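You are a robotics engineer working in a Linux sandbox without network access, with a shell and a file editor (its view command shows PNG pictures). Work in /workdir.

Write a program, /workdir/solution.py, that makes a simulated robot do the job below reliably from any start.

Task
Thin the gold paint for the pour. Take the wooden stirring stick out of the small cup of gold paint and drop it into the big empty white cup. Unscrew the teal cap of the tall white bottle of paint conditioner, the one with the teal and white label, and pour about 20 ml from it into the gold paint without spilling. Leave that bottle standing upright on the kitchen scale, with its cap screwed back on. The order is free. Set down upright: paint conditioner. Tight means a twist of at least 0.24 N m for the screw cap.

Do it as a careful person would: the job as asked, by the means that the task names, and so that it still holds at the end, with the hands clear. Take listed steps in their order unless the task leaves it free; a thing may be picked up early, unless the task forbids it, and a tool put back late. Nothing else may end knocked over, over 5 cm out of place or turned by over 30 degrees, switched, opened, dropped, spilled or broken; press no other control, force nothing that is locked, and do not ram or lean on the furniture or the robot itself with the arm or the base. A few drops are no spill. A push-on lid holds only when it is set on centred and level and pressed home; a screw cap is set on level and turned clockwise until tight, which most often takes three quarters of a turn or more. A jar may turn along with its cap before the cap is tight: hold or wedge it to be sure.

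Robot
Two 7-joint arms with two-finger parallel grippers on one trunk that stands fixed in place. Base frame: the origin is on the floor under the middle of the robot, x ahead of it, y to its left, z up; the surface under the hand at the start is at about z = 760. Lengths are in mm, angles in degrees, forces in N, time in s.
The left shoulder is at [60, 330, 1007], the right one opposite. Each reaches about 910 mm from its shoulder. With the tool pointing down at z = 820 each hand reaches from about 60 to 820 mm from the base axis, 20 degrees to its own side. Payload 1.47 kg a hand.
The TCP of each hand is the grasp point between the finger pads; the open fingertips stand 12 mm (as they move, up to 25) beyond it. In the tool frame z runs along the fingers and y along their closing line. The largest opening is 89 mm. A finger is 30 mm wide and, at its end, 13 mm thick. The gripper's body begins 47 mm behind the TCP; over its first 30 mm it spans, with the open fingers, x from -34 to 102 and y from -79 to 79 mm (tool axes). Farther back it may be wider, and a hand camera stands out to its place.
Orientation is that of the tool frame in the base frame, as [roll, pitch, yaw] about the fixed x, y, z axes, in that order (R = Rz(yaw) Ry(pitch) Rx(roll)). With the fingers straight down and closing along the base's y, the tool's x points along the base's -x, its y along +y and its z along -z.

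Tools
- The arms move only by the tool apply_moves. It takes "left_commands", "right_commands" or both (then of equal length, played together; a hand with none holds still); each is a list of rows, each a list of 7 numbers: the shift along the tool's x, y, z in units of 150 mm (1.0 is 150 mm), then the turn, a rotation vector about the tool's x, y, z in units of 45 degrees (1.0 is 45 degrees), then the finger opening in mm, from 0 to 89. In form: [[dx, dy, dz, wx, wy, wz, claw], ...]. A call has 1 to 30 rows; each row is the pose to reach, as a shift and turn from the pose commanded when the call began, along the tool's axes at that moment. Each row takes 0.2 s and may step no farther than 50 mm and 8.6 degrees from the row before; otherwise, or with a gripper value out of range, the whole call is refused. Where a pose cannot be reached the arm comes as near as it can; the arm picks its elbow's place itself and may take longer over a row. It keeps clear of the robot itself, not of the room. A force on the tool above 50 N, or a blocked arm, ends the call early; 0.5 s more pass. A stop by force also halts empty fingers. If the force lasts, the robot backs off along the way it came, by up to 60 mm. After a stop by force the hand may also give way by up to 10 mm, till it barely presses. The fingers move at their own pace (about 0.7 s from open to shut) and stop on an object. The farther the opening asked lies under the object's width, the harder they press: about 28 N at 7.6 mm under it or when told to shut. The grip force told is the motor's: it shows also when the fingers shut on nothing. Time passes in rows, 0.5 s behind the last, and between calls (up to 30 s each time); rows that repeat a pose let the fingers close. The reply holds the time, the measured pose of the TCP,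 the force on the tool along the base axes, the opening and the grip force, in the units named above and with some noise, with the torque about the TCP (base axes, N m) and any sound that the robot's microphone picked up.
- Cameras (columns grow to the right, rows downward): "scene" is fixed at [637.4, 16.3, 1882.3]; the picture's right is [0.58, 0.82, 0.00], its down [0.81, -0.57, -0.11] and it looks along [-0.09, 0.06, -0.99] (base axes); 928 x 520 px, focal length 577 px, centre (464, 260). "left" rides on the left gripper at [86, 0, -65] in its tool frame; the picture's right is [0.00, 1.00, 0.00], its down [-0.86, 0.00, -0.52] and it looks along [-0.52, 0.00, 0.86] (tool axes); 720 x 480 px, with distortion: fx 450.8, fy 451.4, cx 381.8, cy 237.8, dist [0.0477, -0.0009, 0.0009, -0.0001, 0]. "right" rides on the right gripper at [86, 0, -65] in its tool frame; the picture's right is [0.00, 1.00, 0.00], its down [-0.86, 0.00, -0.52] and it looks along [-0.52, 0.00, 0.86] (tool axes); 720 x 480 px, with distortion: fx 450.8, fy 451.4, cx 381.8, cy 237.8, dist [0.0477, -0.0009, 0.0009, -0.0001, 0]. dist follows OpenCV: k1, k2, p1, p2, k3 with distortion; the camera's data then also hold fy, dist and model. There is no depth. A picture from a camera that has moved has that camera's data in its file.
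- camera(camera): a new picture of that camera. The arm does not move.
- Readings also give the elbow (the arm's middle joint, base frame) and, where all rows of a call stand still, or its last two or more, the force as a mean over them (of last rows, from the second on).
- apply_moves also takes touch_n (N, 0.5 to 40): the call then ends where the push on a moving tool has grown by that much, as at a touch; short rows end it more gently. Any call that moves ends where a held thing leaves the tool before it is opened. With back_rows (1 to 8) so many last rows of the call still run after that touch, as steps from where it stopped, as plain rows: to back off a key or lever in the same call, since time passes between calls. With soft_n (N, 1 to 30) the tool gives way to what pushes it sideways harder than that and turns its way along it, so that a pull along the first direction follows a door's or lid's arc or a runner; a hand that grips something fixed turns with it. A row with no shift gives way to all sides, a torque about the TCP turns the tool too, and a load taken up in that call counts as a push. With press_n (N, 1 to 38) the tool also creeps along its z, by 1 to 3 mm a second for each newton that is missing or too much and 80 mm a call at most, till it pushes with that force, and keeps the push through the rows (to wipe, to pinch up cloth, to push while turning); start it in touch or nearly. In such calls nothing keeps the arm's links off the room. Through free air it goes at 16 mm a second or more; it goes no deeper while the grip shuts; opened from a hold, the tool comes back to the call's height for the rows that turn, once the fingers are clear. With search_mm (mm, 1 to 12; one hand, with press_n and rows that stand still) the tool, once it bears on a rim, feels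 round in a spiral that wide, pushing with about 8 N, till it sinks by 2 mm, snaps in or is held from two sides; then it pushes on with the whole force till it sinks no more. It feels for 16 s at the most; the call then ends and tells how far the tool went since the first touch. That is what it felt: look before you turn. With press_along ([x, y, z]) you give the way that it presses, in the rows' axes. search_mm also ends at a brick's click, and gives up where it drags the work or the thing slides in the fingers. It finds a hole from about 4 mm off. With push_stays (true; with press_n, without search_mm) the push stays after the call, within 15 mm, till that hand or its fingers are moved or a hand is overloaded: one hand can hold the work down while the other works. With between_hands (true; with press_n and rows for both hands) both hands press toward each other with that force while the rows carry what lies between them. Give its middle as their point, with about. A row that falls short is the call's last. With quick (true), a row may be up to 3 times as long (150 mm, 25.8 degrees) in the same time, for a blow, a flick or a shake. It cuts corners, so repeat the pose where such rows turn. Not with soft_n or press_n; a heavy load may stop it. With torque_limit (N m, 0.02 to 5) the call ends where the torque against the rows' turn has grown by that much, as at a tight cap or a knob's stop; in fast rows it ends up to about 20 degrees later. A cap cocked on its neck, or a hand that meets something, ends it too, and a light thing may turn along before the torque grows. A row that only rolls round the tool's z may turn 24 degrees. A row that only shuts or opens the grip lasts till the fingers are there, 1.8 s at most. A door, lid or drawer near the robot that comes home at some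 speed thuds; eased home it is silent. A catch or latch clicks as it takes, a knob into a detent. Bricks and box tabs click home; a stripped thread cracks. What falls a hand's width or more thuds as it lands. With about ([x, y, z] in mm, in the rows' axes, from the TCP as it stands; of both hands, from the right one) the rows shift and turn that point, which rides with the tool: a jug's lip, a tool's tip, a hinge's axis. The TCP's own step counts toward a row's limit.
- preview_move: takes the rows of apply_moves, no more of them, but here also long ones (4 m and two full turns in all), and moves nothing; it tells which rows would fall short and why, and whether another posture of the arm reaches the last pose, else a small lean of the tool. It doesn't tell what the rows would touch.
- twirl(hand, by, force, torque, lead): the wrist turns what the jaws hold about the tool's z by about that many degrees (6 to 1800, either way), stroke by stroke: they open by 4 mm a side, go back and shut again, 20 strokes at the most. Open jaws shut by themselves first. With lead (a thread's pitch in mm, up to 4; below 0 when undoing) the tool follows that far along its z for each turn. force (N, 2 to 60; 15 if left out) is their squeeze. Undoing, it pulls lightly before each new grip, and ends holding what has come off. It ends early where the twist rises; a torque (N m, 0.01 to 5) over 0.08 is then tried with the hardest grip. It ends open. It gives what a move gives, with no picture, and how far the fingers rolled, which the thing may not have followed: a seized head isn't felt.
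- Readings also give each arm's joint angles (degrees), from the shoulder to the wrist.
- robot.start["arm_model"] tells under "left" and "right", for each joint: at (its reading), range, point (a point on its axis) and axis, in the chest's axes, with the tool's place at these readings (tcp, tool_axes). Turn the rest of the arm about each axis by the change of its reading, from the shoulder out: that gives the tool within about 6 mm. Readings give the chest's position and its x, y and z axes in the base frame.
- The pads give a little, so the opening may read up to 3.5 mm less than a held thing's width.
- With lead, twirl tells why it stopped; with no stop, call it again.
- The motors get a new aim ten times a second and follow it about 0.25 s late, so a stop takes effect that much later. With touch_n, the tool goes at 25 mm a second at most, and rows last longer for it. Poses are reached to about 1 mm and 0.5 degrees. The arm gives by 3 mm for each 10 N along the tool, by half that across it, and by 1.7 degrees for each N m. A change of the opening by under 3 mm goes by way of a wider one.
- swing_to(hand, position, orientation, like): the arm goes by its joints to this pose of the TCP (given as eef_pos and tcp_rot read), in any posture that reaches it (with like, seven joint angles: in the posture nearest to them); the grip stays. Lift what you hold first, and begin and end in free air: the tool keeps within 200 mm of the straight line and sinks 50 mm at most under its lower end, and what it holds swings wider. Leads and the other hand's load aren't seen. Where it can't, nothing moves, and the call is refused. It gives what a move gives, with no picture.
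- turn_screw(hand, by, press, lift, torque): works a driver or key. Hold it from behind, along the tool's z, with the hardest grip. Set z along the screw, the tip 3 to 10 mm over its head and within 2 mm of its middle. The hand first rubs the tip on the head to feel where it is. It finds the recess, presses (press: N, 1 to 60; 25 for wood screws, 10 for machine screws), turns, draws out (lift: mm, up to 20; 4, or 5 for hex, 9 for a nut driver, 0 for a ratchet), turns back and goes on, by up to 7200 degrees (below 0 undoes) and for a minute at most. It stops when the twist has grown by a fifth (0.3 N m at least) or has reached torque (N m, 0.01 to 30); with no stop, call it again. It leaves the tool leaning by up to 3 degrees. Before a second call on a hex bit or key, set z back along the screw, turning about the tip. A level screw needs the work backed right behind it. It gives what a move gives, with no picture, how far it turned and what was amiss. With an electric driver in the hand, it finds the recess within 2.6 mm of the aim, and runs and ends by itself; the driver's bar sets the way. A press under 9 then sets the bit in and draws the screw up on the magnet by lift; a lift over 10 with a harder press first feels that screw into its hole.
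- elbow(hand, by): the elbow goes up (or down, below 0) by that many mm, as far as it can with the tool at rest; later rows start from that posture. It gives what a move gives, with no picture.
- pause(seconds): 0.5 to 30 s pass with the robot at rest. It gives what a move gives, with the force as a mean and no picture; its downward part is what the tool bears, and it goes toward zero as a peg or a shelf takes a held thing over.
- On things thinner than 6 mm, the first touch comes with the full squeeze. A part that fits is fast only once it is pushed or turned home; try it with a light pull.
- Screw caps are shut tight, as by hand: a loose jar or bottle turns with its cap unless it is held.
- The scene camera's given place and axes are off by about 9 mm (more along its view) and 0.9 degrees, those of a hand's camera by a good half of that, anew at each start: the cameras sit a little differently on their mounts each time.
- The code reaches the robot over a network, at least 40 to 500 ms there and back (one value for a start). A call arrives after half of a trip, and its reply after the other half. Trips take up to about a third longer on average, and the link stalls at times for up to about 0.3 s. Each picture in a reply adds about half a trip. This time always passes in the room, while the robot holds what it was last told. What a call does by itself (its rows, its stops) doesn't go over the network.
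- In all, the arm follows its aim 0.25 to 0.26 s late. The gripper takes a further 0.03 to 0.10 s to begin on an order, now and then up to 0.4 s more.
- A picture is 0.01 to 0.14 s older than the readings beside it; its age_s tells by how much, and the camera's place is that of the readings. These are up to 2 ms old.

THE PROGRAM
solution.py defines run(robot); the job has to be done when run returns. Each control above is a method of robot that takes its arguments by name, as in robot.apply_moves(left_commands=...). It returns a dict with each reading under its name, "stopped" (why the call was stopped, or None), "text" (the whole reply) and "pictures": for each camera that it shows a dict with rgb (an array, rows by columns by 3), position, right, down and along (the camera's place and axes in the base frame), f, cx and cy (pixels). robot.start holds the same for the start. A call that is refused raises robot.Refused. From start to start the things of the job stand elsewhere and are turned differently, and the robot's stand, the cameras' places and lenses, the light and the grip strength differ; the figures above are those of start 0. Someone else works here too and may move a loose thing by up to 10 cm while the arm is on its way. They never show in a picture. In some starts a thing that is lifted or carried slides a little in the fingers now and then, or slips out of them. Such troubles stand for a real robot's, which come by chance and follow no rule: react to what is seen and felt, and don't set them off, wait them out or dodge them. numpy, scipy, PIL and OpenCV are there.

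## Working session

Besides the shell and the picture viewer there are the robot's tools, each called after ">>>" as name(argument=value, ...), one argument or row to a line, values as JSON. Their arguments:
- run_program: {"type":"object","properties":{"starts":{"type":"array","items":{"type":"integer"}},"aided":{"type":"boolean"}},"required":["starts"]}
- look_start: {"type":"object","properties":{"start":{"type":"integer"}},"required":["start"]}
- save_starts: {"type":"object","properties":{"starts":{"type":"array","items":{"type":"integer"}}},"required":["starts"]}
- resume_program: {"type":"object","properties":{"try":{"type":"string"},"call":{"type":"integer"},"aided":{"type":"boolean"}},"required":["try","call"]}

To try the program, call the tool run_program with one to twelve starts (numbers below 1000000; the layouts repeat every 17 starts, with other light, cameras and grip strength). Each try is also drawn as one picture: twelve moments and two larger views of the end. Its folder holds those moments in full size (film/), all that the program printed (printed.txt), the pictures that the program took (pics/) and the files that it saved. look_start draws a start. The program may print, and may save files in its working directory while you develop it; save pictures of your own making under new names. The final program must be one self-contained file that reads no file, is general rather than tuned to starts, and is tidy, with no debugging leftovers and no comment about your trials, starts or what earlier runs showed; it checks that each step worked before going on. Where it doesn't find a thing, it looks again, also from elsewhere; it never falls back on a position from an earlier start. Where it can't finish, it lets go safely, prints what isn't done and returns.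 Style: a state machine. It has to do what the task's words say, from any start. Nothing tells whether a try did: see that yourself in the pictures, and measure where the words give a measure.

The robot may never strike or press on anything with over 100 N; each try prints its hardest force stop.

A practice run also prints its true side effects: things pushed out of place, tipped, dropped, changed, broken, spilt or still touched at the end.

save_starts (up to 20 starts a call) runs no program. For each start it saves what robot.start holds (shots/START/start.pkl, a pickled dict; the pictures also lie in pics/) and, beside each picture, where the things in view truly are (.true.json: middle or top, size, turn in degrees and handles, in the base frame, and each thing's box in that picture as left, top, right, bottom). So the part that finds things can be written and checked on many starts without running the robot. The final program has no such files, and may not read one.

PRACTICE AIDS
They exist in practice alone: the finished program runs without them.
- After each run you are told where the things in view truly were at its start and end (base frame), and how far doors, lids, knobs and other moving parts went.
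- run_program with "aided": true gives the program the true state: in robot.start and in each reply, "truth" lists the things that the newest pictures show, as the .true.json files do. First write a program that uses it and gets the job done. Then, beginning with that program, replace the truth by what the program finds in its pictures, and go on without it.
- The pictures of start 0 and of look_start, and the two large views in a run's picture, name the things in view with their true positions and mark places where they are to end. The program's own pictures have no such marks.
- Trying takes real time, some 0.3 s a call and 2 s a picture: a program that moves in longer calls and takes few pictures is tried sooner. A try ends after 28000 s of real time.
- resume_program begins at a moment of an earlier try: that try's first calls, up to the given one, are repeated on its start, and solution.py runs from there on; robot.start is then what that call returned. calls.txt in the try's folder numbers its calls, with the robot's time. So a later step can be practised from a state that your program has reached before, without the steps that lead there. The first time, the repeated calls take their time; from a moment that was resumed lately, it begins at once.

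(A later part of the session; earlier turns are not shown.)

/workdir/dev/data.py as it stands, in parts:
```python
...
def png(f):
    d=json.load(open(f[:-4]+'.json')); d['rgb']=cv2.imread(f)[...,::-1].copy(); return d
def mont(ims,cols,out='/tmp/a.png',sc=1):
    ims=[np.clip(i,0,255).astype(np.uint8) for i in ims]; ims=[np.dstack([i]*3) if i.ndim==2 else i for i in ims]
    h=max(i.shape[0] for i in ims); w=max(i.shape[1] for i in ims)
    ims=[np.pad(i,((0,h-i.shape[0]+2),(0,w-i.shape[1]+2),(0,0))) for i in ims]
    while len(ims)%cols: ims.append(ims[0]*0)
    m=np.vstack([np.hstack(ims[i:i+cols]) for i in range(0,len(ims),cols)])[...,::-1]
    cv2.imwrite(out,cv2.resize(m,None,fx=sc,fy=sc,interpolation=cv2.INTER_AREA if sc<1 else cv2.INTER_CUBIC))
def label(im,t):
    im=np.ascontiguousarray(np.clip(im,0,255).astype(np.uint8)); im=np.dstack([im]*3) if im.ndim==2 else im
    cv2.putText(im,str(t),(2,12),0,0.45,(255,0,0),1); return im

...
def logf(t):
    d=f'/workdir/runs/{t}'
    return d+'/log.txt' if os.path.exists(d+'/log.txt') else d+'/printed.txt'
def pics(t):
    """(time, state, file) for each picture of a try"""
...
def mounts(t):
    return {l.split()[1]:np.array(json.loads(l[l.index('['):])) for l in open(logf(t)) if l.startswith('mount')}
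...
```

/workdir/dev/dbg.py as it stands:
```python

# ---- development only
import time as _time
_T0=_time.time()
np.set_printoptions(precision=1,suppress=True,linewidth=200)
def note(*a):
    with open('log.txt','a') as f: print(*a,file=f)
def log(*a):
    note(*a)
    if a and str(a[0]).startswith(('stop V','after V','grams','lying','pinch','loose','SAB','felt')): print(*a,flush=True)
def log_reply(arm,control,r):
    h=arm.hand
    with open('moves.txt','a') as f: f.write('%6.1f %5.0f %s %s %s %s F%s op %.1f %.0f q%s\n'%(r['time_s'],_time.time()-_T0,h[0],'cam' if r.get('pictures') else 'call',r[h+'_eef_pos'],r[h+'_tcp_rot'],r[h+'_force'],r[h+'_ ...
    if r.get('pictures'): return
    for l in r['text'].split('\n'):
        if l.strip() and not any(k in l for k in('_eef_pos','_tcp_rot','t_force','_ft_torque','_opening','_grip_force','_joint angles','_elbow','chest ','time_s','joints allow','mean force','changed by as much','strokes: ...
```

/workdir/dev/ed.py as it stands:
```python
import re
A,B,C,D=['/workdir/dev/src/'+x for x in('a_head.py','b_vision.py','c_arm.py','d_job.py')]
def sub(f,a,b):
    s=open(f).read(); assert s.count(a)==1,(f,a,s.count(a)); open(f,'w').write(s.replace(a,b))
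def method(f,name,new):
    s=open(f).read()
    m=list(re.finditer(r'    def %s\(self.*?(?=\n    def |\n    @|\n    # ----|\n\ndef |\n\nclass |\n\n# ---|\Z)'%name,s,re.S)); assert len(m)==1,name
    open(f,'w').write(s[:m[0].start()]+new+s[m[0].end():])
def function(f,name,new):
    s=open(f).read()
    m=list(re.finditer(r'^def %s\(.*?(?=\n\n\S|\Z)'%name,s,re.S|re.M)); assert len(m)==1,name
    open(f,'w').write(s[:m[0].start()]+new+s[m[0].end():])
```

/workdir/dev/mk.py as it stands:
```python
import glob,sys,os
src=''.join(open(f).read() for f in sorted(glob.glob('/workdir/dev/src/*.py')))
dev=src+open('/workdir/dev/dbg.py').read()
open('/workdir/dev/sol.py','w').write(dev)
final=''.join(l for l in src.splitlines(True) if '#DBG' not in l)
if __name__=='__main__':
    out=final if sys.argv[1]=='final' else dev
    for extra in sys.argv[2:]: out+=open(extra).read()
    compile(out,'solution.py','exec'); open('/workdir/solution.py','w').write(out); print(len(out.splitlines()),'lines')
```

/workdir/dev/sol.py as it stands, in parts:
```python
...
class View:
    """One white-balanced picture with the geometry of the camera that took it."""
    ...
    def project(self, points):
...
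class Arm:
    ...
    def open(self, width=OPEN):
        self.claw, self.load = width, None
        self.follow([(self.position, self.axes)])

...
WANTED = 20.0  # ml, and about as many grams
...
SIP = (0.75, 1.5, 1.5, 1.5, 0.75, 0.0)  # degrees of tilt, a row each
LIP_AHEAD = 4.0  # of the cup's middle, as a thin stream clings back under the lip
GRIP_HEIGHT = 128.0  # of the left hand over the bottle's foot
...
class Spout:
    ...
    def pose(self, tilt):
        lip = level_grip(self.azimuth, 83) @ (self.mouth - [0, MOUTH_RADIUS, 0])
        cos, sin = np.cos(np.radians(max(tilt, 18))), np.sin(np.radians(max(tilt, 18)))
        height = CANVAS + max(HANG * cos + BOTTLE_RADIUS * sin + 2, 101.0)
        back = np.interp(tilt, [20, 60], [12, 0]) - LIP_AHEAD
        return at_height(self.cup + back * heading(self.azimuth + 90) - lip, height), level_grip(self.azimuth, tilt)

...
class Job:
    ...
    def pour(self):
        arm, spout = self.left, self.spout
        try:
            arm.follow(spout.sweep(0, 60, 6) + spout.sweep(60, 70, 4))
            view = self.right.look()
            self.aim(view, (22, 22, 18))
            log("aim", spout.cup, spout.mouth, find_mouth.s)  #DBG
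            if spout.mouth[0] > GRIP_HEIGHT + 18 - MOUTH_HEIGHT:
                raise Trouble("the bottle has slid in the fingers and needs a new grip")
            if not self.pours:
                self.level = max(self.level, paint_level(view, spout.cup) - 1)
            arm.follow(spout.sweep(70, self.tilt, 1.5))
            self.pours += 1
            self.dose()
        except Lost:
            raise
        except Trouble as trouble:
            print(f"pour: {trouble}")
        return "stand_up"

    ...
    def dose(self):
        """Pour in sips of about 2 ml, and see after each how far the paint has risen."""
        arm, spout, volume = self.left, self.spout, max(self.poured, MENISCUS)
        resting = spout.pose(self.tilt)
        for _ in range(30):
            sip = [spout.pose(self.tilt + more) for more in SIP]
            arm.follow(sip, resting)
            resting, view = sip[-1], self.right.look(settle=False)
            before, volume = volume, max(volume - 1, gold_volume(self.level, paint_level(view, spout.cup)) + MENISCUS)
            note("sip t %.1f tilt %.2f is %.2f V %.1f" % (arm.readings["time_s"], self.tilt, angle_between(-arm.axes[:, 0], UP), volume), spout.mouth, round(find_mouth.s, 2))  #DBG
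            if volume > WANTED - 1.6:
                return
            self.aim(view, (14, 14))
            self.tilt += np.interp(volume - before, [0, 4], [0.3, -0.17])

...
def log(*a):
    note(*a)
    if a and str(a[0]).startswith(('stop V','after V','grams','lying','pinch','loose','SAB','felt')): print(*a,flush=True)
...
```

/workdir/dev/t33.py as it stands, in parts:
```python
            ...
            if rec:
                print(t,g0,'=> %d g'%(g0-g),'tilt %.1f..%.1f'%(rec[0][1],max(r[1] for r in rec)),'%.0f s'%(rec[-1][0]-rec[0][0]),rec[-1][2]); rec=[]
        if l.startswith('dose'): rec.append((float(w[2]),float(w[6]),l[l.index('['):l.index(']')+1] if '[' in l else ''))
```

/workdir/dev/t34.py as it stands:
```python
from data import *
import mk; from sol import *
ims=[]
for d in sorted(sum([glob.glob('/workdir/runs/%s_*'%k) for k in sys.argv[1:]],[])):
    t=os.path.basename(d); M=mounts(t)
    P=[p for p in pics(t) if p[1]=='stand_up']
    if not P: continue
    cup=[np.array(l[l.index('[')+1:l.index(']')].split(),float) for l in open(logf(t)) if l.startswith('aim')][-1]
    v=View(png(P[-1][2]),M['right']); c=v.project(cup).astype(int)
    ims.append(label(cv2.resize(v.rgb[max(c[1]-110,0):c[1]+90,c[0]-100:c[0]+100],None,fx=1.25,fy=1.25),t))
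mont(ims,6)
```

>>> run_program(
  starts=[312,313,314,315,316,317,318,319,320,321,322,323],
)

```text
start 312: the program ran to its end; ended at 448 s after 249 calls; force stops 0; side effects: none; picture: runs/026_start312/film.png
truly, at the start (base frame, mm): gold stirring stick middle [810.0, 22.0, 852.0], turned -145.0 degrees; big cup middle [566.0, -343.0, 819.0], turned 62.0 degrees; paint conditioner bottle middle [339.0, 163.0, 869.0], turned 123.0 degrees; gold paint cup middle [824.0, 32.0, 829.0], turned -90.0 degrees; kitchen scale pan top [488.0, -30.0, 778.0], turned -90.0 degrees; screw cap middle [339.0, 163.0, 973.0], turned 123.0 degrees; kitchen scale tare button middle [384.0, -85.0, 779.0], slid to -0.0 (shut 0.0, open 2.0); kitchen scale middle [470.0, -30.0, 769.0], turned -90.0 degrees
truly, at the end (base frame, mm): gold stirring stick middle [566.0, -341.0, 821.0], turned -51.0 degrees; big cup middle [566.0, -343.0, 819.0], turned 62.0 degrees; paint conditioner bottle middle [488.0, -29.0, 887.0], turned 158.0 degrees; gold paint cup middle [824.0, 32.0, 829.0], turned -90.0 degrees; screw cap middle [488.0, -29.0, 991.0], turned 155.0 degrees; kitchen scale tare button middle [384.0, -85.0, 779.0], slid to -0.0 (shut 0.0, open 2.0); kitchen scale middle [470.0, -30.0, 769.0], turned -90.0 degrees
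truly, parts that move: kitchen scale tare button slides from 0 (shut) to 2 (open) mm: -0 at the start, -0 to -0 on the way, -0 at the end; gold paint flip lid turns from 0 (shut) to 150 (open) degrees: -0 at the start, -0 to -0 on the way, -0 at the end; hair dryer switch slides from 0 (shut) to 20 (open) mm: -0 at the start, -0 to -0 on the way, -0 at the end
grams [624, 624]
after V 16.3
grams [606, 606]
felt in [ 1.5 -0.7 -0.1]
grams [610, 610]
Done, with 18 ml poured.

start 313: the program ran to its end; ended at 399 s after 247 calls; force stops 0; side effects: none; picture: runs/026_start313/film.png
truly, at the start (base frame, mm): gold stirring stick middle [860.0, 22.0, 852.0], turned -145.0 degrees; big cup middle [602.0, -368.0, 819.0], turned 20.0 degrees; paint conditioner bottle middle [541.0, 209.0, 869.0], turned 178.0 degrees; gold paint cup middle [874.0, 32.0, 829.0], turned -90.0 degrees; kitchen scale pan top [538.0, -30.0, 778.0], turned -90.0 degrees; screw cap middle [541.0, 209.0, 973.0], turned 178.0 degrees; kitchen scale tare button middle [434.0, -85.0, 779.0], slid to -0.0 (shut 0.0, open 2.0); kitchen scale middle [520.0, -30.0, 769.0], turned -90.0 degrees
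truly, at the end (base frame, mm): gold stirring stick middle [600.0, -369.0, 821.0], turned 71.0 degrees; big cup middle [602.0, -368.0, 819.0], turned 20.0 degrees; paint conditioner bottle middle [538.0, -29.0, 887.0], turned -163.0 degrees; gold paint cup middle [874.0, 32.0, 829.0], turned -90.0 degrees; screw cap middle [538.0, -29.0, 991.0], turned 20.0 degrees; kitchen scale tare button middle [434.0, -85.0, 779.0], slid to -0.0 (shut 0.0, open 2.0); kitchen scale middle [520.0, -30.0, 769.0], turned -90.0 degrees
truly, parts that move: kitchen scale tare button slides from 0 (shut) to 2 (open) mm: -0 at the start, -0 to -0 on the way, -0 at the end; gold paint flip lid turns from 0 (shut) to 150 (open) degrees: -0 at the start, -0 to -0 on the way, -0 at the end; hair dryer switch slides from 0 (shut) to 20 (open) mm: -0 at the start, -0 to -0 on the way, -0 at the end
grams [625, 625]
after V 17.6
grams [605, 605]
felt in [0.9 1.1 0.1]
grams [610, 610]
Done, with 20 ml poured.

start 314: the program ran to its end; ended at 433 s after 252 calls; force stops 0; side effects: none; picture: runs/026_start314/film.png
truly, at the start (base frame, mm): gold stirring stick middle [810.0, 72.0, 852.0], turned -145.0 degrees; big cup middle [503.0, -326.0, 819.0], turned -7.0 degrees; paint conditioner bottle middle [367.0, 233.0, 869.0], turned -69.0 degrees; gold paint cup middle [824.0, 82.0, 829.0], turned -90.0 degrees; kitchen scale pan top [488.0, 20.0, 778.0], turned -90.0 degrees; screw cap middle [367.0, 233.0, 973.0], turned -69.0 degrees; kitchen scale tare button middle [384.0, -35.0, 779.0], slid to -0.0 (shut 0.0, open 2.0); kitchen scale middle [470.0, 20.0, 769.0], turned -90.0 degrees
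truly, at the end (base frame, mm): gold stirring stick middle [485.0, -327.0, 818.0], turned -177.0 degrees; big cup middle [503.0, -326.0, 819.0], turned -7.0 degrees; paint conditioner bottle middle [488.0, 20.0, 887.0], turned -44.0 degrees; gold paint cup middle [824.0, 82.0, 829.0], turned -90.0 degrees; screw cap middle [488.0, 20.0, 991.0], turned -46.0 degrees; kitchen scale tare button middle [384.0, -35.0, 779.0], slid to -0.0 (shut 0.0, open 2.0); kitchen scale middle [470.0, 20.0, 769.0], turned -90.0 degrees
truly, parts that move: kitchen scale tare button slides from 0 (shut) to 2 (open) mm: -0 at the start, -0 to -0 on the way, -0 at the end; gold paint flip lid turns from 0 (shut) to 150 (open) degrees: -0 at the start, -0 to -0 on the way, -0 at the end; hair dryer switch slides from 0 (shut) to 20 (open) mm: -0 at the start, -0 to -0 on the way, -0 at the end
grams [624, 624]
after V 18.0
grams [604, 604]
grams [609, 609]
Done, with 20 ml poured.

start 315: the program ran to its end; ended at 534 s after 280 calls; force stops 0; side effects: none; picture: runs/026_start315/film.png
truly, at the start (base frame, mm): gold stirring stick middle [810.0, 73.0, 852.0], turned -145.0 degrees; big cup middle [428.0, -185.0, 819.0], turned 82.0 degrees; paint conditioner bottle middle [403.0, 320.0, 869.0], turned -78.0 degrees; gold paint cup middle [824.0, 82.0, 829.0], turned -90.0 degrees; kitchen scale pan top [488.0, 20.0, 778.0], turned -90.0 degrees; screw cap middle [403.0, 320.0, 973.0], turned -78.0 degrees; kitchen scale tare button middle [384.0, -35.0, 779.0], slid to -0.0 (shut 0.0, open 2.0); kitchen scale middle [470.0, 20.0, 769.0], turned -90.0 degrees
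truly, at the end (base frame, mm): big cup middle [428.0, -185.0, 819.0], turned 82.0 degrees; paint conditioner bottle middle [488.0, 21.0, 887.0], turned -72.0 degrees; gold paint cup middle [825.0, 81.0, 829.0], turned -90.0 degrees; screw cap middle [488.0, 21.0, 991.0], turned -72.0 degrees; kitchen scale tare button middle [384.0, -35.0, 779.0], slid to -0.0 (shut 0.0, open 2.0); kitchen scale middle [470.0, 20.0, 769.0], turned -90.0 degrees
truly, parts that move: kitchen scale tare button slides from 0 (shut) to 2 (open) mm: -0 at the start, -0 to -0 on the way, -0 at the end; gold paint flip lid turns from 0 (shut) to 150 (open) degrees: -0 at the start, -0 to -0 on the way, -0 at the end; hair dryer switch slides from 0 (shut) to 20 (open) mm: -0 at the start, -0 to -0 on the way, -0 at the end
grams [624, 624]
after V 16.7
grams [606, 606]
grams [610, 610]
Done, with 18 ml poured.

start 316: the program ran to its end; ended at 403 s after 253 calls; force stops 0; side effects: none; picture: runs/026_start316/film.png
truly, at the start (base frame, mm): gold stirring stick middle [810.0, 22.0, 852.0], turned -145.0 degrees; big cup middle [470.0, -286.0, 819.0], turned -24.0 degrees; paint conditioner bottle middle [417.0, 395.0, 869.0], turned 119.0 degrees; gold paint cup middle [824.0, 32.0, 829.0], turned -90.0 degrees; kitchen scale pan top [488.0, -30.0, 778.0], turned -90.0 degrees; screw cap middle [417.0, 395.0, 973.0], turned 119.0 degrees; small cup middle [615.0, -525.0, 789.0], turned -90.0 degrees
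truly, at the end (base frame, mm): gold stirring stick middle [489.0, -285.0, 818.0], turned 5.0 degrees; big cup middle [470.0, -286.0, 819.0], turned -24.0 degrees; paint conditioner bottle middle [488.0, -30.0, 887.0], turned 110.0 degrees; gold paint cup middle [824.0, 32.0, 829.0], turned -90.0 degrees; screw cap middle [488.0, -30.0, 991.0], turned 111.0 degrees; kitchen scale tare button middle [384.0, -85.0, 779.0], slid to -0.0 (shut 0.0, open 2.0); kitchen scale middle [470.0, -30.0, 769.0], turned -90.0 degrees
truly, parts that move: kitchen scale tare button slides from 0 (shut) to 2 (open) mm: -0 at the start, -0 to -0 on the way, -0 at the end; gold paint flip lid turns from 0 (shut) to 150 (open) degrees: -0 at the start, -0 to -0 on the way, -0 at the end; hair dryer switch slides from 0 (shut) to 20 (open) mm: -0 at the start, -0 to -0 on the way, -0 at the end
grams [624, 624]
after V 19.1
grams [603, 603]
felt in [0.1 1.  0.4]
grams [607, 607]
Done, with 21 ml poured.

start 317: the program ran to its end; ended at 375 s after 252 calls; force stops 0; side effects: none; picture: runs/026_start317/film.png
truly, at the start (base frame, mm): gold stirring stick middle [860.0, -28.0, 852.0], turned -145.0 degrees; big cup middle [628.0, -464.0, 819.0], turned -109.0 degrees; paint conditioner bottle middle [415.0, 273.0, 869.0], turned 79.0 degrees; gold paint cup middle [874.0, -18.0, 829.0], turned -90.0 degrees; kitchen scale pan top [538.0, -80.0, 778.0], turned -90.0 degrees; screw cap middle [415.0, 273.0, 973.0], turned 79.0 degrees; kitchen scale tare button middle [434.0, -135.0, 779.0], slid to -0.0 (shut 0.0, open 2.0); kitchen scale middle [520.0, -80.0, 769.0], turned -90.0 degrees
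truly, at the end (base frame, mm): big cup middle [628.0, -464.0, 819.0], turned -109.0 degrees; paint conditioner bottle middle [537.0, -79.0, 887.0], turned 87.0 degrees; gold paint cup middle [874.0, -18.0, 829.0], turned -90.0 degrees; screw cap middle [537.0, -79.0, 991.0], turned -90.0 degrees; kitchen scale tare button middle [434.0, -135.0, 779.0], slid to -0.0 (shut 0.0, open 2.0); kitchen scale middle [520.0, -80.0, 769.0], turned -90.0 degrees
truly, parts that move: kitchen scale tare button slides from 0 (shut) to 2 (open) mm: -0 at the start, -0 to -0 on the way, -0 at the end; gold paint flip lid turns from 0 (shut) to 150 (open) degrees: -0 at the start, -0 to -0 on the way, -0 at the end; hair dryer switch slides from 0 (shut) to 20 (open) mm: -0 at the start, -0 to -0 on the way, -0 at the end
grams [624, 624]
after V 18.7
grams [605, 605]
felt in [0.  1.5 0.2]
grams [609, 609]
Done, with 19 ml poured.

start 318: the program ran to its end; ended at 394 s after 252 calls; force stops 0; side effects: none; picture: runs/026_start318/film.png
truly, at the start (base frame, mm): gold stirring stick middle [860.0, 22.0, 852.0], turned -145.0 degrees; big cup middle [484.0, -251.0, 819.0], turned -134.0 degrees; paint conditioner bottle middle [545.0, 171.0, 869.0], turned 127.0 degrees; gold paint cup middle [874.0, 32.0, 829.0], turned -90.0 degrees; kitchen scale pan top [538.0, -30.0, 778.0], turned -90.0 degrees; screw cap middle [545.0, 171.0, 973.0], turned 127.0 degrees; kitchen scale tare button middle [434.0, -85.0, 779.0], slid to -0.0 (shut 0.0, open 2.0)
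truly, at the end (base frame, mm): gold stirring stick middle [464.0, -254.0, 818.0], turned -171.0 degrees; big cup middle [484.0, -251.0, 819.0], turned -134.0 degrees; paint conditioner bottle middle [538.0, -30.0, 887.0], turned 151.0 degrees; gold paint cup middle [874.0, 32.0, 829.0], turned -90.0 degrees; screw cap middle [538.0, -30.0, 991.0], turned 151.0 degrees; kitchen scale tare button middle [434.0, -85.0, 779.0], slid to -0.0 (shut 0.0, open 2.0); kitchen scale middle [520.0, -30.0, 769.0], turned -90.0 degrees
truly, parts that move: kitchen scale tare button slides from 0 (shut) to 2 (open) mm: -0 at the start, -0 to -0 on the way, -0 at the end; gold paint flip lid turns from 0 (shut) to 150 (open) degrees: -0 at the start, -0 to -0 on the way, -0 at the end; hair dryer switch slides from 0 (shut) to 20 (open) mm: -0 at the start, -0 to -0 on the way, -0 at the end
grams [625, 625]
after V 17.3
grams [605, 605]
grams [609, 609]
Done, with 20 ml poured.

start 319: the program ran to its end; ended at 422 s after 256 calls; force stops 0; side effects: none; picture: runs/026_start319/film.png
truly, at the start (base frame, mm): gold stirring stick middle [810.0, -28.0, 852.0], turned -145.0 degrees; big cup middle [442.0, -358.0, 819.0], turned 25.0 degrees; paint conditioner bottle middle [378.0, 172.0, 869.0], turned -148.0 degrees; gold paint cup middle [824.0, -18.0, 829.0], turned -90.0 degrees; kitchen scale pan top [488.0, -80.0, 778.0], turned -90.0 degrees; screw cap middle [378.0, 172.0, 973.0], turned -148.0 degrees; kitchen scale tare button middle [384.0, -135.0, 779.0], slid to -0.0 (shut 0.0, open 2.0); kitchen scale middle [470.0, -80.0, 769.0], turned -90.0 degrees
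truly, at the end (base frame, mm): gold stirring stick middle [450.0, -358.0, 813.0], turned 0.0 degrees; big cup middle [442.0, -358.0, 819.0], turned 25.0 degrees; paint conditioner bottle middle [489.0, -81.0, 887.0], turned -123.0 degrees; gold paint cup middle [824.0, -18.0, 829.0], turned -90.0 degrees; screw cap middle [489.0, -81.0, 991.0], turned -121.0 degrees; kitchen scale tare button middle [384.0, -135.0, 779.0], slid to -0.0 (shut 0.0, open 2.0); kitchen scale middle [470.0, -80.0, 769.0], turned -90.0 degrees
truly, parts that move: kitchen scale tare button slides from 0 (shut) to 2 (open) mm: -0 at the start, -0 to -0 on the way, -0 at the end; gold paint flip lid turns from 0 (shut) to 150 (open) degrees: -0 at the start, -0 to -0 on the way, -0 at the end; hair dryer switch slides from 0 (shut) to 20 (open) mm: -0 at the start, -0 to -0 on the way, -0 at the end
grams [624, 624]
after V 17.0
grams [607, 607]
felt in [-0.4  0.8  0.3]
grams [611, 611]
Done, with 17 ml poured.

start 320: the program ran to its end; ended at 439 s after 256 calls; force stops 0; side effects: none; picture: runs/026_start320/film.png
truly, at the start (base frame, mm): gold stirring stick middle [860.0, 72.0, 852.0], turned -145.0 degrees; big cup middle [590.0, -133.0, 819.0], turned -103.0 degrees; paint conditioner bottle middle [443.0, 420.0, 869.0], turned -79.0 degrees; gold paint cup middle [874.0, 82.0, 829.0], turned -90.0 degrees; kitchen scale pan top [538.0, 20.0, 778.0], turned -90.0 degrees; screw cap middle [443.0, 420.0, 973.0], turned -79.0 degrees; kitchen scale tare button middle [434.0, -35.0, 779.0], slid to -0.0 (shut 0.0, open 2.0); kitchen scale middle [520.0, 20.0, 769.0], turned -90.0 degrees
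truly, at the end (base frame, mm): gold stirring stick middle [589.0, -134.0, 821.0], turned 0.0 degrees; big cup middle [590.0, -133.0, 819.0], turned -103.0 degrees; paint conditioner bottle middle [539.0, 21.0, 887.0], turned -83.0 degrees; gold paint cup middle [874.0, 82.0, 829.0], turned -90.0 degrees; screw cap middle [539.0, 21.0, 991.0], turned 95.0 degrees; kitchen scale tare button middle [434.0, -35.0, 779.0], slid to -0.0 (shut 0.0, open 2.0); kitchen scale middle [520.0, 20.0, 769.0], turned -90.0 degrees
truly, parts that move: kitchen scale tare button slides from 0 (shut) to 2 (open) mm: -0 at the start, -0 to -0 on the way, -0 at the end; gold paint flip lid turns from 0 (shut) to 150 (open) degrees: -0 at the start, -0 to -0 on the way, -0 at the end; hair dryer switch slides from 0 (shut) to 20 (open) mm: -0 at the start, -0 to -0 on the way, -0 at the end
grams [624, 624]
after V 16.6
grams [606, 606]
grams [610, 610]
Done, with 18 ml poured.

start 321: the program ran to its end; ended at 432 s after 246 calls; force stops 0; side effects: none; picture: runs/026_start321/film.png
truly, at the start (base frame, mm): gold stirring stick middle [860.0, 72.0, 852.0], turned -145.0 degrees; big cup middle [502.0, -198.0, 819.0], turned 81.0 degrees; paint conditioner bottle middle [403.0, 189.0, 869.0], turned 26.0 degrees; gold paint cup middle [874.0, 82.0, 829.0], turned -90.0 degrees; kitchen scale pan top [538.0, 20.0, 778.0], turned -90.0 degrees; screw cap middle [403.0, 189.0, 973.0], turned 26.0 degrees; kitchen scale tare button middle [434.0, -35.0, 779.0], slid to -0.0 (shut 0.0, open 2.0); kitchen scale middle [520.0, 20.0, 769.0], turned -90.0 degrees
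truly, at the end (base frame, mm): gold stirring stick middle [521.0, -197.0, 818.0], turned 13.0 degrees; big cup middle [502.0, -198.0, 819.0], turned 81.0 degrees; paint conditioner bottle middle [537.0, 20.0, 887.0], turned 50.0 degrees; gold paint cup middle [874.0, 82.0, 829.0], turned -90.0 degrees; screw cap middle [537.0, 20.0, 991.0], turned -123.0 degrees; kitchen scale tare button middle [434.0, -35.0, 779.0], slid to -0.0 (shut 0.0, open 2.0); kitchen scale middle [520.0, 20.0, 769.0], turned -90.0 degrees
truly, parts that move: kitchen scale tare button slides from 0 (shut) to 2 (open) mm: -0 at the start, -0 to -0 on the way, -0 at the end; gold paint flip lid turns from 0 (shut) to 150 (open) degrees: -0 at the start, -0 to -0 on the way, -0 at the end; hair dryer switch slides from 0 (shut) to 20 (open) mm: -0 at the start, -0 to -0 on the way, -0 at the end
grams [624, 624]
after V 17.2
grams [605, 605]
grams [609, 609]
Done, with 19 ml poured.

start 322: the program ran to its end; ended at 490 s after 259 calls; force stops 0; side effects: none; picture: runs/026_start322/film.png
truly, at the start (base frame, mm): gold stirring stick middle [810.0, 22.0, 852.0], turned -145.0 degrees; big cup middle [480.0, -220.0, 819.0], turned -17.0 degrees; paint conditioner bottle middle [386.0, 250.0, 869.0], turned -62.0 degrees; gold paint cup middle [824.0, 32.0, 829.0], turned -90.0 degrees; kitchen scale pan top [488.0, -30.0, 778.0], turned -90.0 degrees; screw cap middle [386.0, 250.0, 973.0], turned -62.0 degrees; kitchen scale tare button middle [384.0, -85.0, 779.0], slid to -0.0 (shut 0.0, open 2.0); kitchen scale middle [470.0, -30.0, 769.0], turned -90.0 degrees
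truly, at the end (base frame, mm): gold stirring stick middle [499.0, -218.0, 818.0], turned 14.0 degrees; big cup middle [480.0, -220.0, 819.0], turned -17.0 degrees; paint conditioner bottle middle [489.0, -34.0, 887.0], turned -47.0 degrees; gold paint cup middle [824.0, 32.0, 829.0], turned -90.0 degrees; screw cap middle [489.0, -34.0, 991.0], turned -40.0 degrees; kitchen scale tare button middle [384.0, -85.0, 779.0], slid to -0.0 (shut 0.0, open 2.0); kitchen scale middle [470.0, -30.0, 769.0], turned -90.0 degrees
truly, parts that move: kitchen scale tare button slides from 0 (shut) to 2 (open) mm: -0 at the start, -0 to -0 on the way, -0 at the end; gold paint flip lid turns from 0 (shut) to 150 (open) degrees: -0 at the start, -0 to -0 on the way, -0 at the end; hair dryer switch slides from 0 (shut) to 20 (open) mm: -0 at the start, -0 to -0 on the way, -0 at the end
grams [624, 624]
after V 16.6
grams [607, 607]
felt in [0.1 1.  0.2]
grams [611, 611]
Done, with 17 ml poured.

start 323: the program ran to its end; ended at 434 s after 253 calls; force stops 0; side effects: none; picture: runs/026_start323/film.png
truly, at the start (base frame, mm): gold stirring stick middle [860.0, 73.0, 852.0], turned -145.0 degrees; big cup middle [385.0, -171.0, 819.0], turned 158.0 degrees; paint conditioner bottle middle [485.0, 176.0, 869.0], turned 9.0 degrees; gold paint cup middle [874.0, 82.0, 829.0], turned -90.0 degrees; kitchen scale pan top [538.0, 20.0, 778.0], turned -90.0 degrees; screw cap middle [485.0, 176.0, 973.0], turned 9.0 degrees; kitchen scale tare button middle [434.0, -35.0, 779.0], slid to -0.0 (shut 0.0, open 2.0)
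truly, at the end (base frame, mm): gold stirring stick middle [369.0, -181.0, 818.0], turned -152.0 degrees; big cup middle [385.0, -171.0, 819.0], turned 158.0 degrees; paint conditioner bottle middle [538.0, 20.0, 887.0], turned 40.0 degrees; gold paint cup middle [874.0, 82.0, 829.0], turned -90.0 degrees; screw cap middle [538.0, 20.0, 991.0], turned 35.0 degrees; kitchen scale tare button middle [434.0, -35.0, 779.0], slid to -0.0 (shut 0.0, open 2.0); kitchen scale middle [520.0, 20.0, 769.0], turned -90.0 degrees
truly, parts that move: kitchen scale tare button slides from 0 (shut) to 2 (open) mm: -0 at the start, -0 to -0 on the way, -0 at the end; gold paint flip lid turns from 0 (shut) to 150 (open) degrees: -0 at the start, -0 to -0 on the way, -0 at the end; hair dryer switch slides from 0 (shut) to 20 (open) mm: -0 at the start, -0 to -0 on the way, -0 at the end
set_on_scale: the bottle slipped out of the fingers
grams [624, 624]
after V 18.5
grams [603, 603]
grams [607, 607]
Done, with 21 ml poured.
```

```bash
cd /workdir/dev; cat > t38.py <<'E'
from data import *
for d in sorted(sum([glob.glob('/workdir/runs/%s_*'%k) for k in sys.argv[1:]],[])):
    L=open(d+'/log.txt').read().split('\n'); g0=None; rec=[]; out=''
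    for l in L:
        w=l.split()
        if l.startswith('gold'): lv=w[w.index('level')+1]
        if l.startswith('grams'):
            g=eval(l[6:])[-1]
            if g0 is None: g0=g
            if rec:
                print(d[-3:],'%d g'%(g0-g),'err %+.1f'%(g0-g-rec[-1][1]),'lv',lv,'tilt %.1f'%rec[-1][0],'|',' '.join('%.1f'%r[1] for r in rec),out); rec=[]
        if l.startswith('sip'): rec.append((float(w[6]),float(w[8])))
        if l.startswith('after'): out='aft %.1f'%(float(w[2])+2.1)
E
python3 t38.py 026; python3 t34.py 026
```

```text
312 18 g err -0.4 lv 832.25 tilt 82.8 | 2.1 2.1 2.1 2.1 1.3 2.5 2.9 4.0 5.6 8.0 9.6 12.1 14.6 16.3 18.4 aft 18.4
313 20 g err +1.1 lv 831.125 tilt 82.8 | 3.4 3.4 3.1 3.4 2.4 3.8 4.2 5.0 6.2 7.3 10.1 11.4 14.6 16.3 17.2 18.9 aft 19.7
314 20 g err +0.8 lv 831.75 tilt 83.0 | 2.5 2.5 2.1 2.1 1.1 3.3 3.6 4.0 6.0 8.0 10.0 12.0 14.5 16.2 18.3 19.2 aft 20.1
315 18 g err -0.8 lv 831.75 tilt 82.5 | 2.5 2.5 2.5 1.5 2.9 3.3 3.6 4.0 6.0 8.8 10.4 13.3 14.9 17.5 18.8 aft 18.8
316 21 g err -0.2 lv 831.875 tilt 83.0 | 2.7 2.7 2.7 2.7 3.1 2.7 4.2 6.2 9.0 9.8 11.8 14.3 17.3 18.2 21.2 aft 21.2
317 19 g err -0.5 lv 831.0 tilt 82.8 | 3.6 3.6 3.6 2.6 3.6 4.0 4.4 6.0 6.7 9.5 11.5 14.4 14.8 17.4 19.5 aft 20.8
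318 20 g err +0.6 lv 831.875 tilt 82.9 | 1.1 3.4 3.4 3.4 3.4 3.4 3.8 5.0 7.4 9.8 11.8 13.5 16.0 17.3 19.4 aft 19.4
319 17 g err -2.1 lv 831.0 tilt 82.6 | 4.0 4.0 4.0 4.0 3.6 4.4 5.6 6.0 7.9 10.3 12.4 14.4 17.4 19.1 aft 19.1
320 18 g err -0.7 lv 831.5 tilt 82.6 | 2.5 2.1 2.1 2.5 2.9 3.3 3.6 5.6 7.2 9.2 11.6 13.7 15.3 17.0 18.7 aft 18.7
321 19 g err -0.3 lv 832.25 tilt 82.8 | 1.1 1.7 1.7 1.7 0.7 2.5 2.5 2.9 5.2 7.2 8.4 10.9 12.5 14.6 17.1 19.3 aft 19.3
322 17 g err -2.1 lv 831.25 tilt 82.7 | 3.2 3.6 3.2 3.2 2.2 3.6 3.6 3.6 4.4 4.8 7.5 10.3 11.6 14.5 17.0 19.1 aft 18.7
323 21 g err +0.4 lv 832.0 tilt 82.8 | 1.7 1.7 1.7 0.7 2.1 2.1 2.5 4.4 7.2 9.2 11.2 12.5 14.6 16.3 18.4 20.6 aft 20.6
```

View /tmp/a.png

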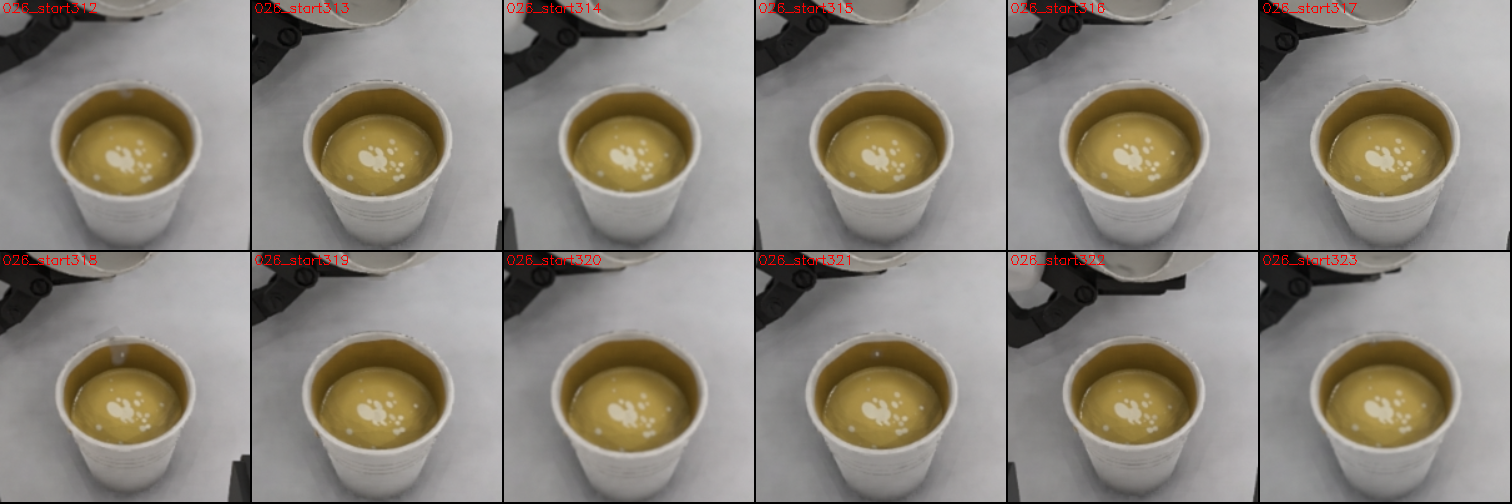

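```bash
cd /workdir/dev; cat > t39.py <<'E'
from data import *
import mk; from sol import *
t=sys.argv[1]; M=mounts(t); ims=[]
cup=[np.array(l[l.index('[')+1:l.index(']')].split(),float) for l in open(logf(t)) if l.startswith('aim')][-1]
for tm,s,f in pics(t):
    if s in('pour','stand_up') and 'right' in f:
        v=View(png(f),M['right']); c=v.project(cup).astype(int)
        ims.append(label(cv2.resize((v.rgb[c[1]-110:c[1]+40,c[0]-70:c[0]+70]-40)*1.4,None,fx=1.8,fy=1.8),'%.0f'%tm))
mont(ims[-12:],6)
E
python3 t39.py 026_start318; ls ../runs/026_start318/film
```

```text
00_0s.png
01_24s.png
02_37s.png
03_57s.png
04_79s.png
05_94s.png
06_120s.png
07_174s.png
08_209s.png
09_264s.png
10_314s.png
11_394s.png
```

View /tmp/a.png

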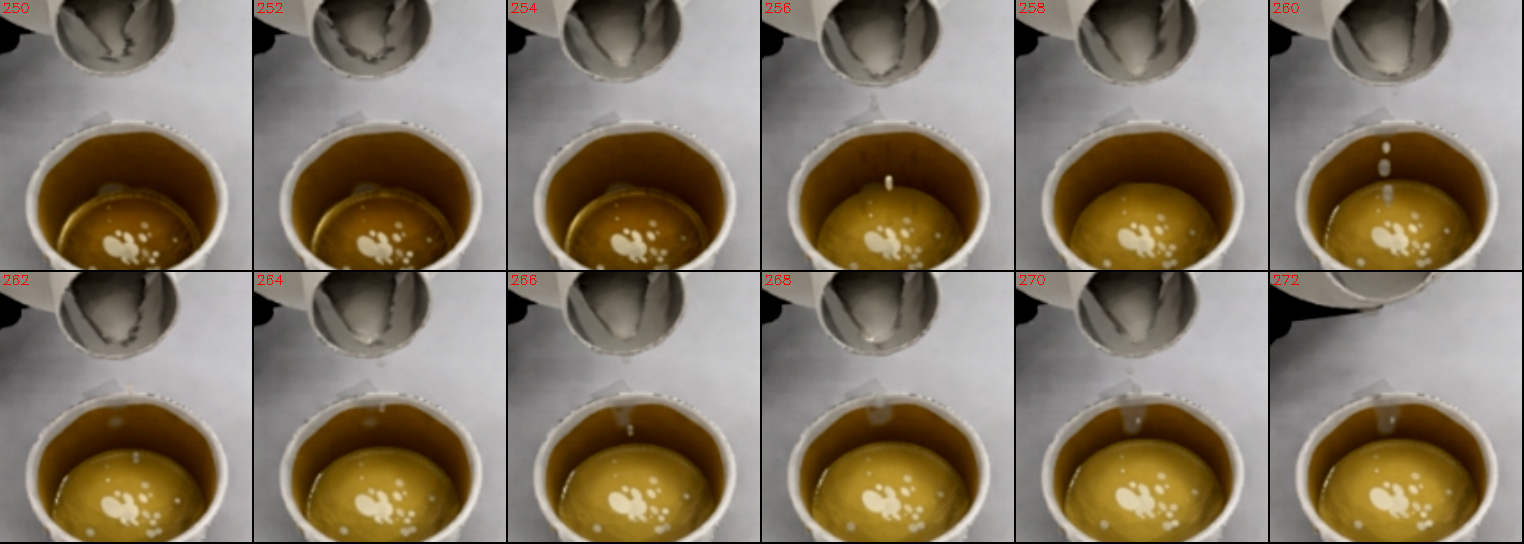

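View /workdir/runs/026_start318/film.png

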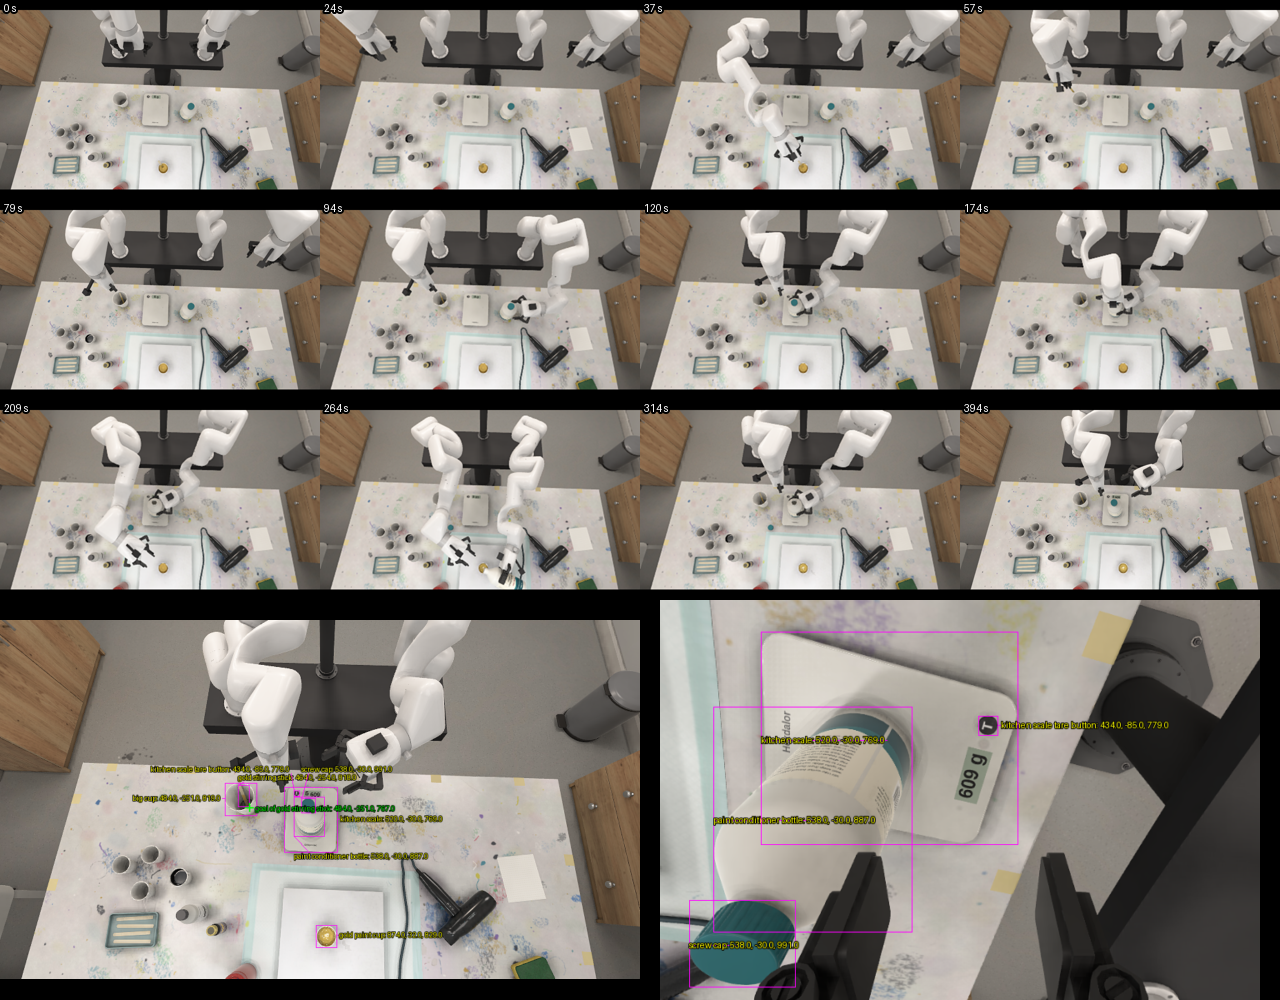

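```bash
cd /workdir/dev; python3 - <<'E'
from ed import *
sub(D,"LIP_AHEAD = 4.0  # of the cup's middle, as a thin stream clings back under the lip","LIP_AHEAD = 9.0  # of the cup's middle, as the last drops of a sip cling back under the neck")
sub(D,"[20, 60], [12, 0]","[20, 60], [16, 0]")
sub(D,"if volume > WANTED - 1.6:","if volume > WANTED - 1:")
E
for d in ../runs/022_* ../runs/026_*; do echo "$(basename $d) $(grep '^bottle' $d/log.txt | head -2 | cut -c7-28 | tr '\n' ' ') | $(grep '^aim' $d/log.txt | sed 's/.*\] \[/[/' | cut -c1-22) | $(grep '^set down' $d/log.txt | awk '{print $(NF-1)}' | tr '\n' ' ') | $(grep '^cap down' $d/log.txt | awk '{print $NF}') | $(grep '^touched' $d/log.txt | cut -c9-) | $(grep '^tight' $d/log.txt | awk '{printf "%.1f", $2-$3}') | $(grep -c 'heard' $d/log.txt)"; done; grep -h heard ../runs/022_*/log.txt ../runs/026_*/log.txt | awk '{print $4,$5}' | sort | uniq -c
```

```text
022_start300  [415.9 272.5 760. ] [  [415.4 272.7 760. ] [  | [-98.7   3.3  -2.4] 0. | ] 905.7]  | 784.6] | True [-1.4  0.7 10.8] | 0.1 | 0
022_start301  [544.7 172.8 760. ] [  [544.8 172.6 760. ] [  | [-99.1   3.2  -2.3] 0. | 906.1] 906.3]  | 784.6] | True [ 1.3 -0.8 11.2] | -0.4 | 0
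022_start302  [378.3 170.3 760. ] [  [378.1 172.5 760. ] [  | [-97.1   4.2  -0.4] 0. | 905.3] 905.6]  | 784.7] | True [-0.   0.4 11.1] | -0.1 | 0
022_start303  [440.9 420.2 760. ] [  [440.6 420.9 760. ] [  | [-96.3   3.4  -3.5] 0. | 906.4] ]  | 784.9] | True [ 0.1  0.5 10.1] | -0.2 | 0
022_start304  [403.6 189.1 760. ] [  [403.7 189.5 760. ] [  | [-94.6   1.7  -0.3] 0. | 905.7] 907.3] 921.3]  | 784.8] | True [-0.7  0.7  8.5] | -0.4 | 0
022_start305  [386.2 251.2 760. ] [  [385.5 252.1 760. ] [  | [-93.7   2.3  -2.5] 0. | 911.4] 923.3]  | 784.7] | True [ 0.4 -1.1  8.6] | -0.1 | 0
022_start306  [484.9 178.6 760. ] [  [484.9 179.1 760. ] [  | [-96.7   2.7  -1.5] 0. | 942.3] 906.5]  | 784.9] | True [ 0.1 -0.1 11. ] | -0.4 | 0
022_start307  [374.7 363.5 760. ] [  [375.1 363.4 760. ] [  | [-95.7   3.7   0.1] 0. | 906.2] 906.3]  | 784.6] | True [ 0.7 -0.1  0.3] | 0.6 | 0
022_start308  [428.7 345.4 760. ] [  [428.  347.9 760. ] [  | [-96.5   3.1   0.6] 0. | 906.6] 907.1]  | 784.6] | True [ 0.1 -0.  10.9] | 0.1 | 0
022_start309  [412.  170.4 760. ] [  [412.2 172.1 760. ] [  | [-94.9   3.1  -1.1] 0. | ] 915.4]  | 784.7] | True [ 0.1 -0.4 10.9] | -0.3 | 0
022_start310  [375.8 259.  760. ] [  [375.8 260.  760. ] [  | [-96.8   2.1   0.2] 0. | ] 905.4]  | 784.9] | True [-1.  -0.4 11.1] | -0.1 | 0
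022_start311  [338.9 155.9 760. ] [  [339. 157. 760.] [-0.  | [-98.9   2.6   0.3] 0. | 906.3] 906.3]  | 784.5] | True [0.6 0.3 0.3] | 0.2 | 0
026_start312  [339.6 160.8 760. ] [  [339.8 162.5 760. ] [  | [-97.9   3.6  -1.6] 0. | 906.3] 906.2]  | 784.8] | True [ 0.3 -0.4 10.8] | 0.0 | 0
026_start313  [540.4 210.1 760. ] [  [540.5 209.  760. ] [  | [-94.6   1.9  -0.4] 0. | 906.2] 906.3]  | 784.5] | True [ 0.3  0.4 10.5] | -0.2 | 0
026_start314  [367.6 233.3 760. ] [  [367.6 233.  760. ] [  | [-91.3   2.5  -2. ] 0. | 905.9] ]  | 784.9] | True [0.3 0.6 0.1] | 0.1 | 0
026_start315  [403.3 318.6 760. ] [  [402.9 320.4 760. ] [  | [-98.1   3.4  -1. ] 0. | 907.5] 905.1]  | ] | True [0.  0.  0.1] | 0.0 | 0
026_start316  [414.1 396.6 760. ] [  [413.1 398.2 760. ] [  | [-96.6   3.3  -1.2] 0. | 906.2] 906.6]  | 784.7] | True [ 0.  -0.5 11.4] | 0.4 | 0
026_start317  [415.  272.3 760. ] [  [414.7 272.5 760. ] [  | [-96.9   2.   -0.1] 0. | ] 906.1]  | 784.8] | True [ 0.1 -0.5 11.2] | -0.1 | 0
026_start318  [545.1 172.  760. ] [  [545.3 171.9 760. ] [  | [-101.1    5.3   -2.5] | 905.1] 905.2]  | 784.8] | True [ 0.4  0.2 -0.1] | -0.4 | 0
026_start319  [377.1 170.9 760. ] [  [377.5 172.9 760. ] [  | [-96.    1.7   0.9] 0. | 905.6] 905.9]  | 784.7] | True [-0.4 -0.2 10.9] | 0.2 | 0
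026_start320  [441.5 419.3 760. ] [  [441.5 420.4 760. ] [  | [-97.7   3.2  -0.9] 0. | 906.4] 905.1]  | 784.7] | True [-0.2  0.4  0.2] | 0.2 | 0
026_start321  [402.1 191.1 760. ] [  [402.1 191.6 760. ] [  | [-97.9   3.1  -1.5] 0. | 908.1] 906.6]  | 784.8] | True [-0.1  0.3  0.4] | -0.0 | 0
026_start322  [385.7 245.3 760. ] [  [385.7 251.5 760. ] [  | [-86.3   3.8  -6.8] 0. | 911.9] 921.3]  | 784.8] | True [ 0.4 -0.7 11.1] | -0.1 | 0
026_start323  [484.9 182.4 760. ] [  [484.4 177.3 760. ] [  | [-93.8   3.7  -1.5] 0. | 906.7] 910.2]  | 784.9] | True [0.2 0.2 0.3] | -0.1 | 0
```

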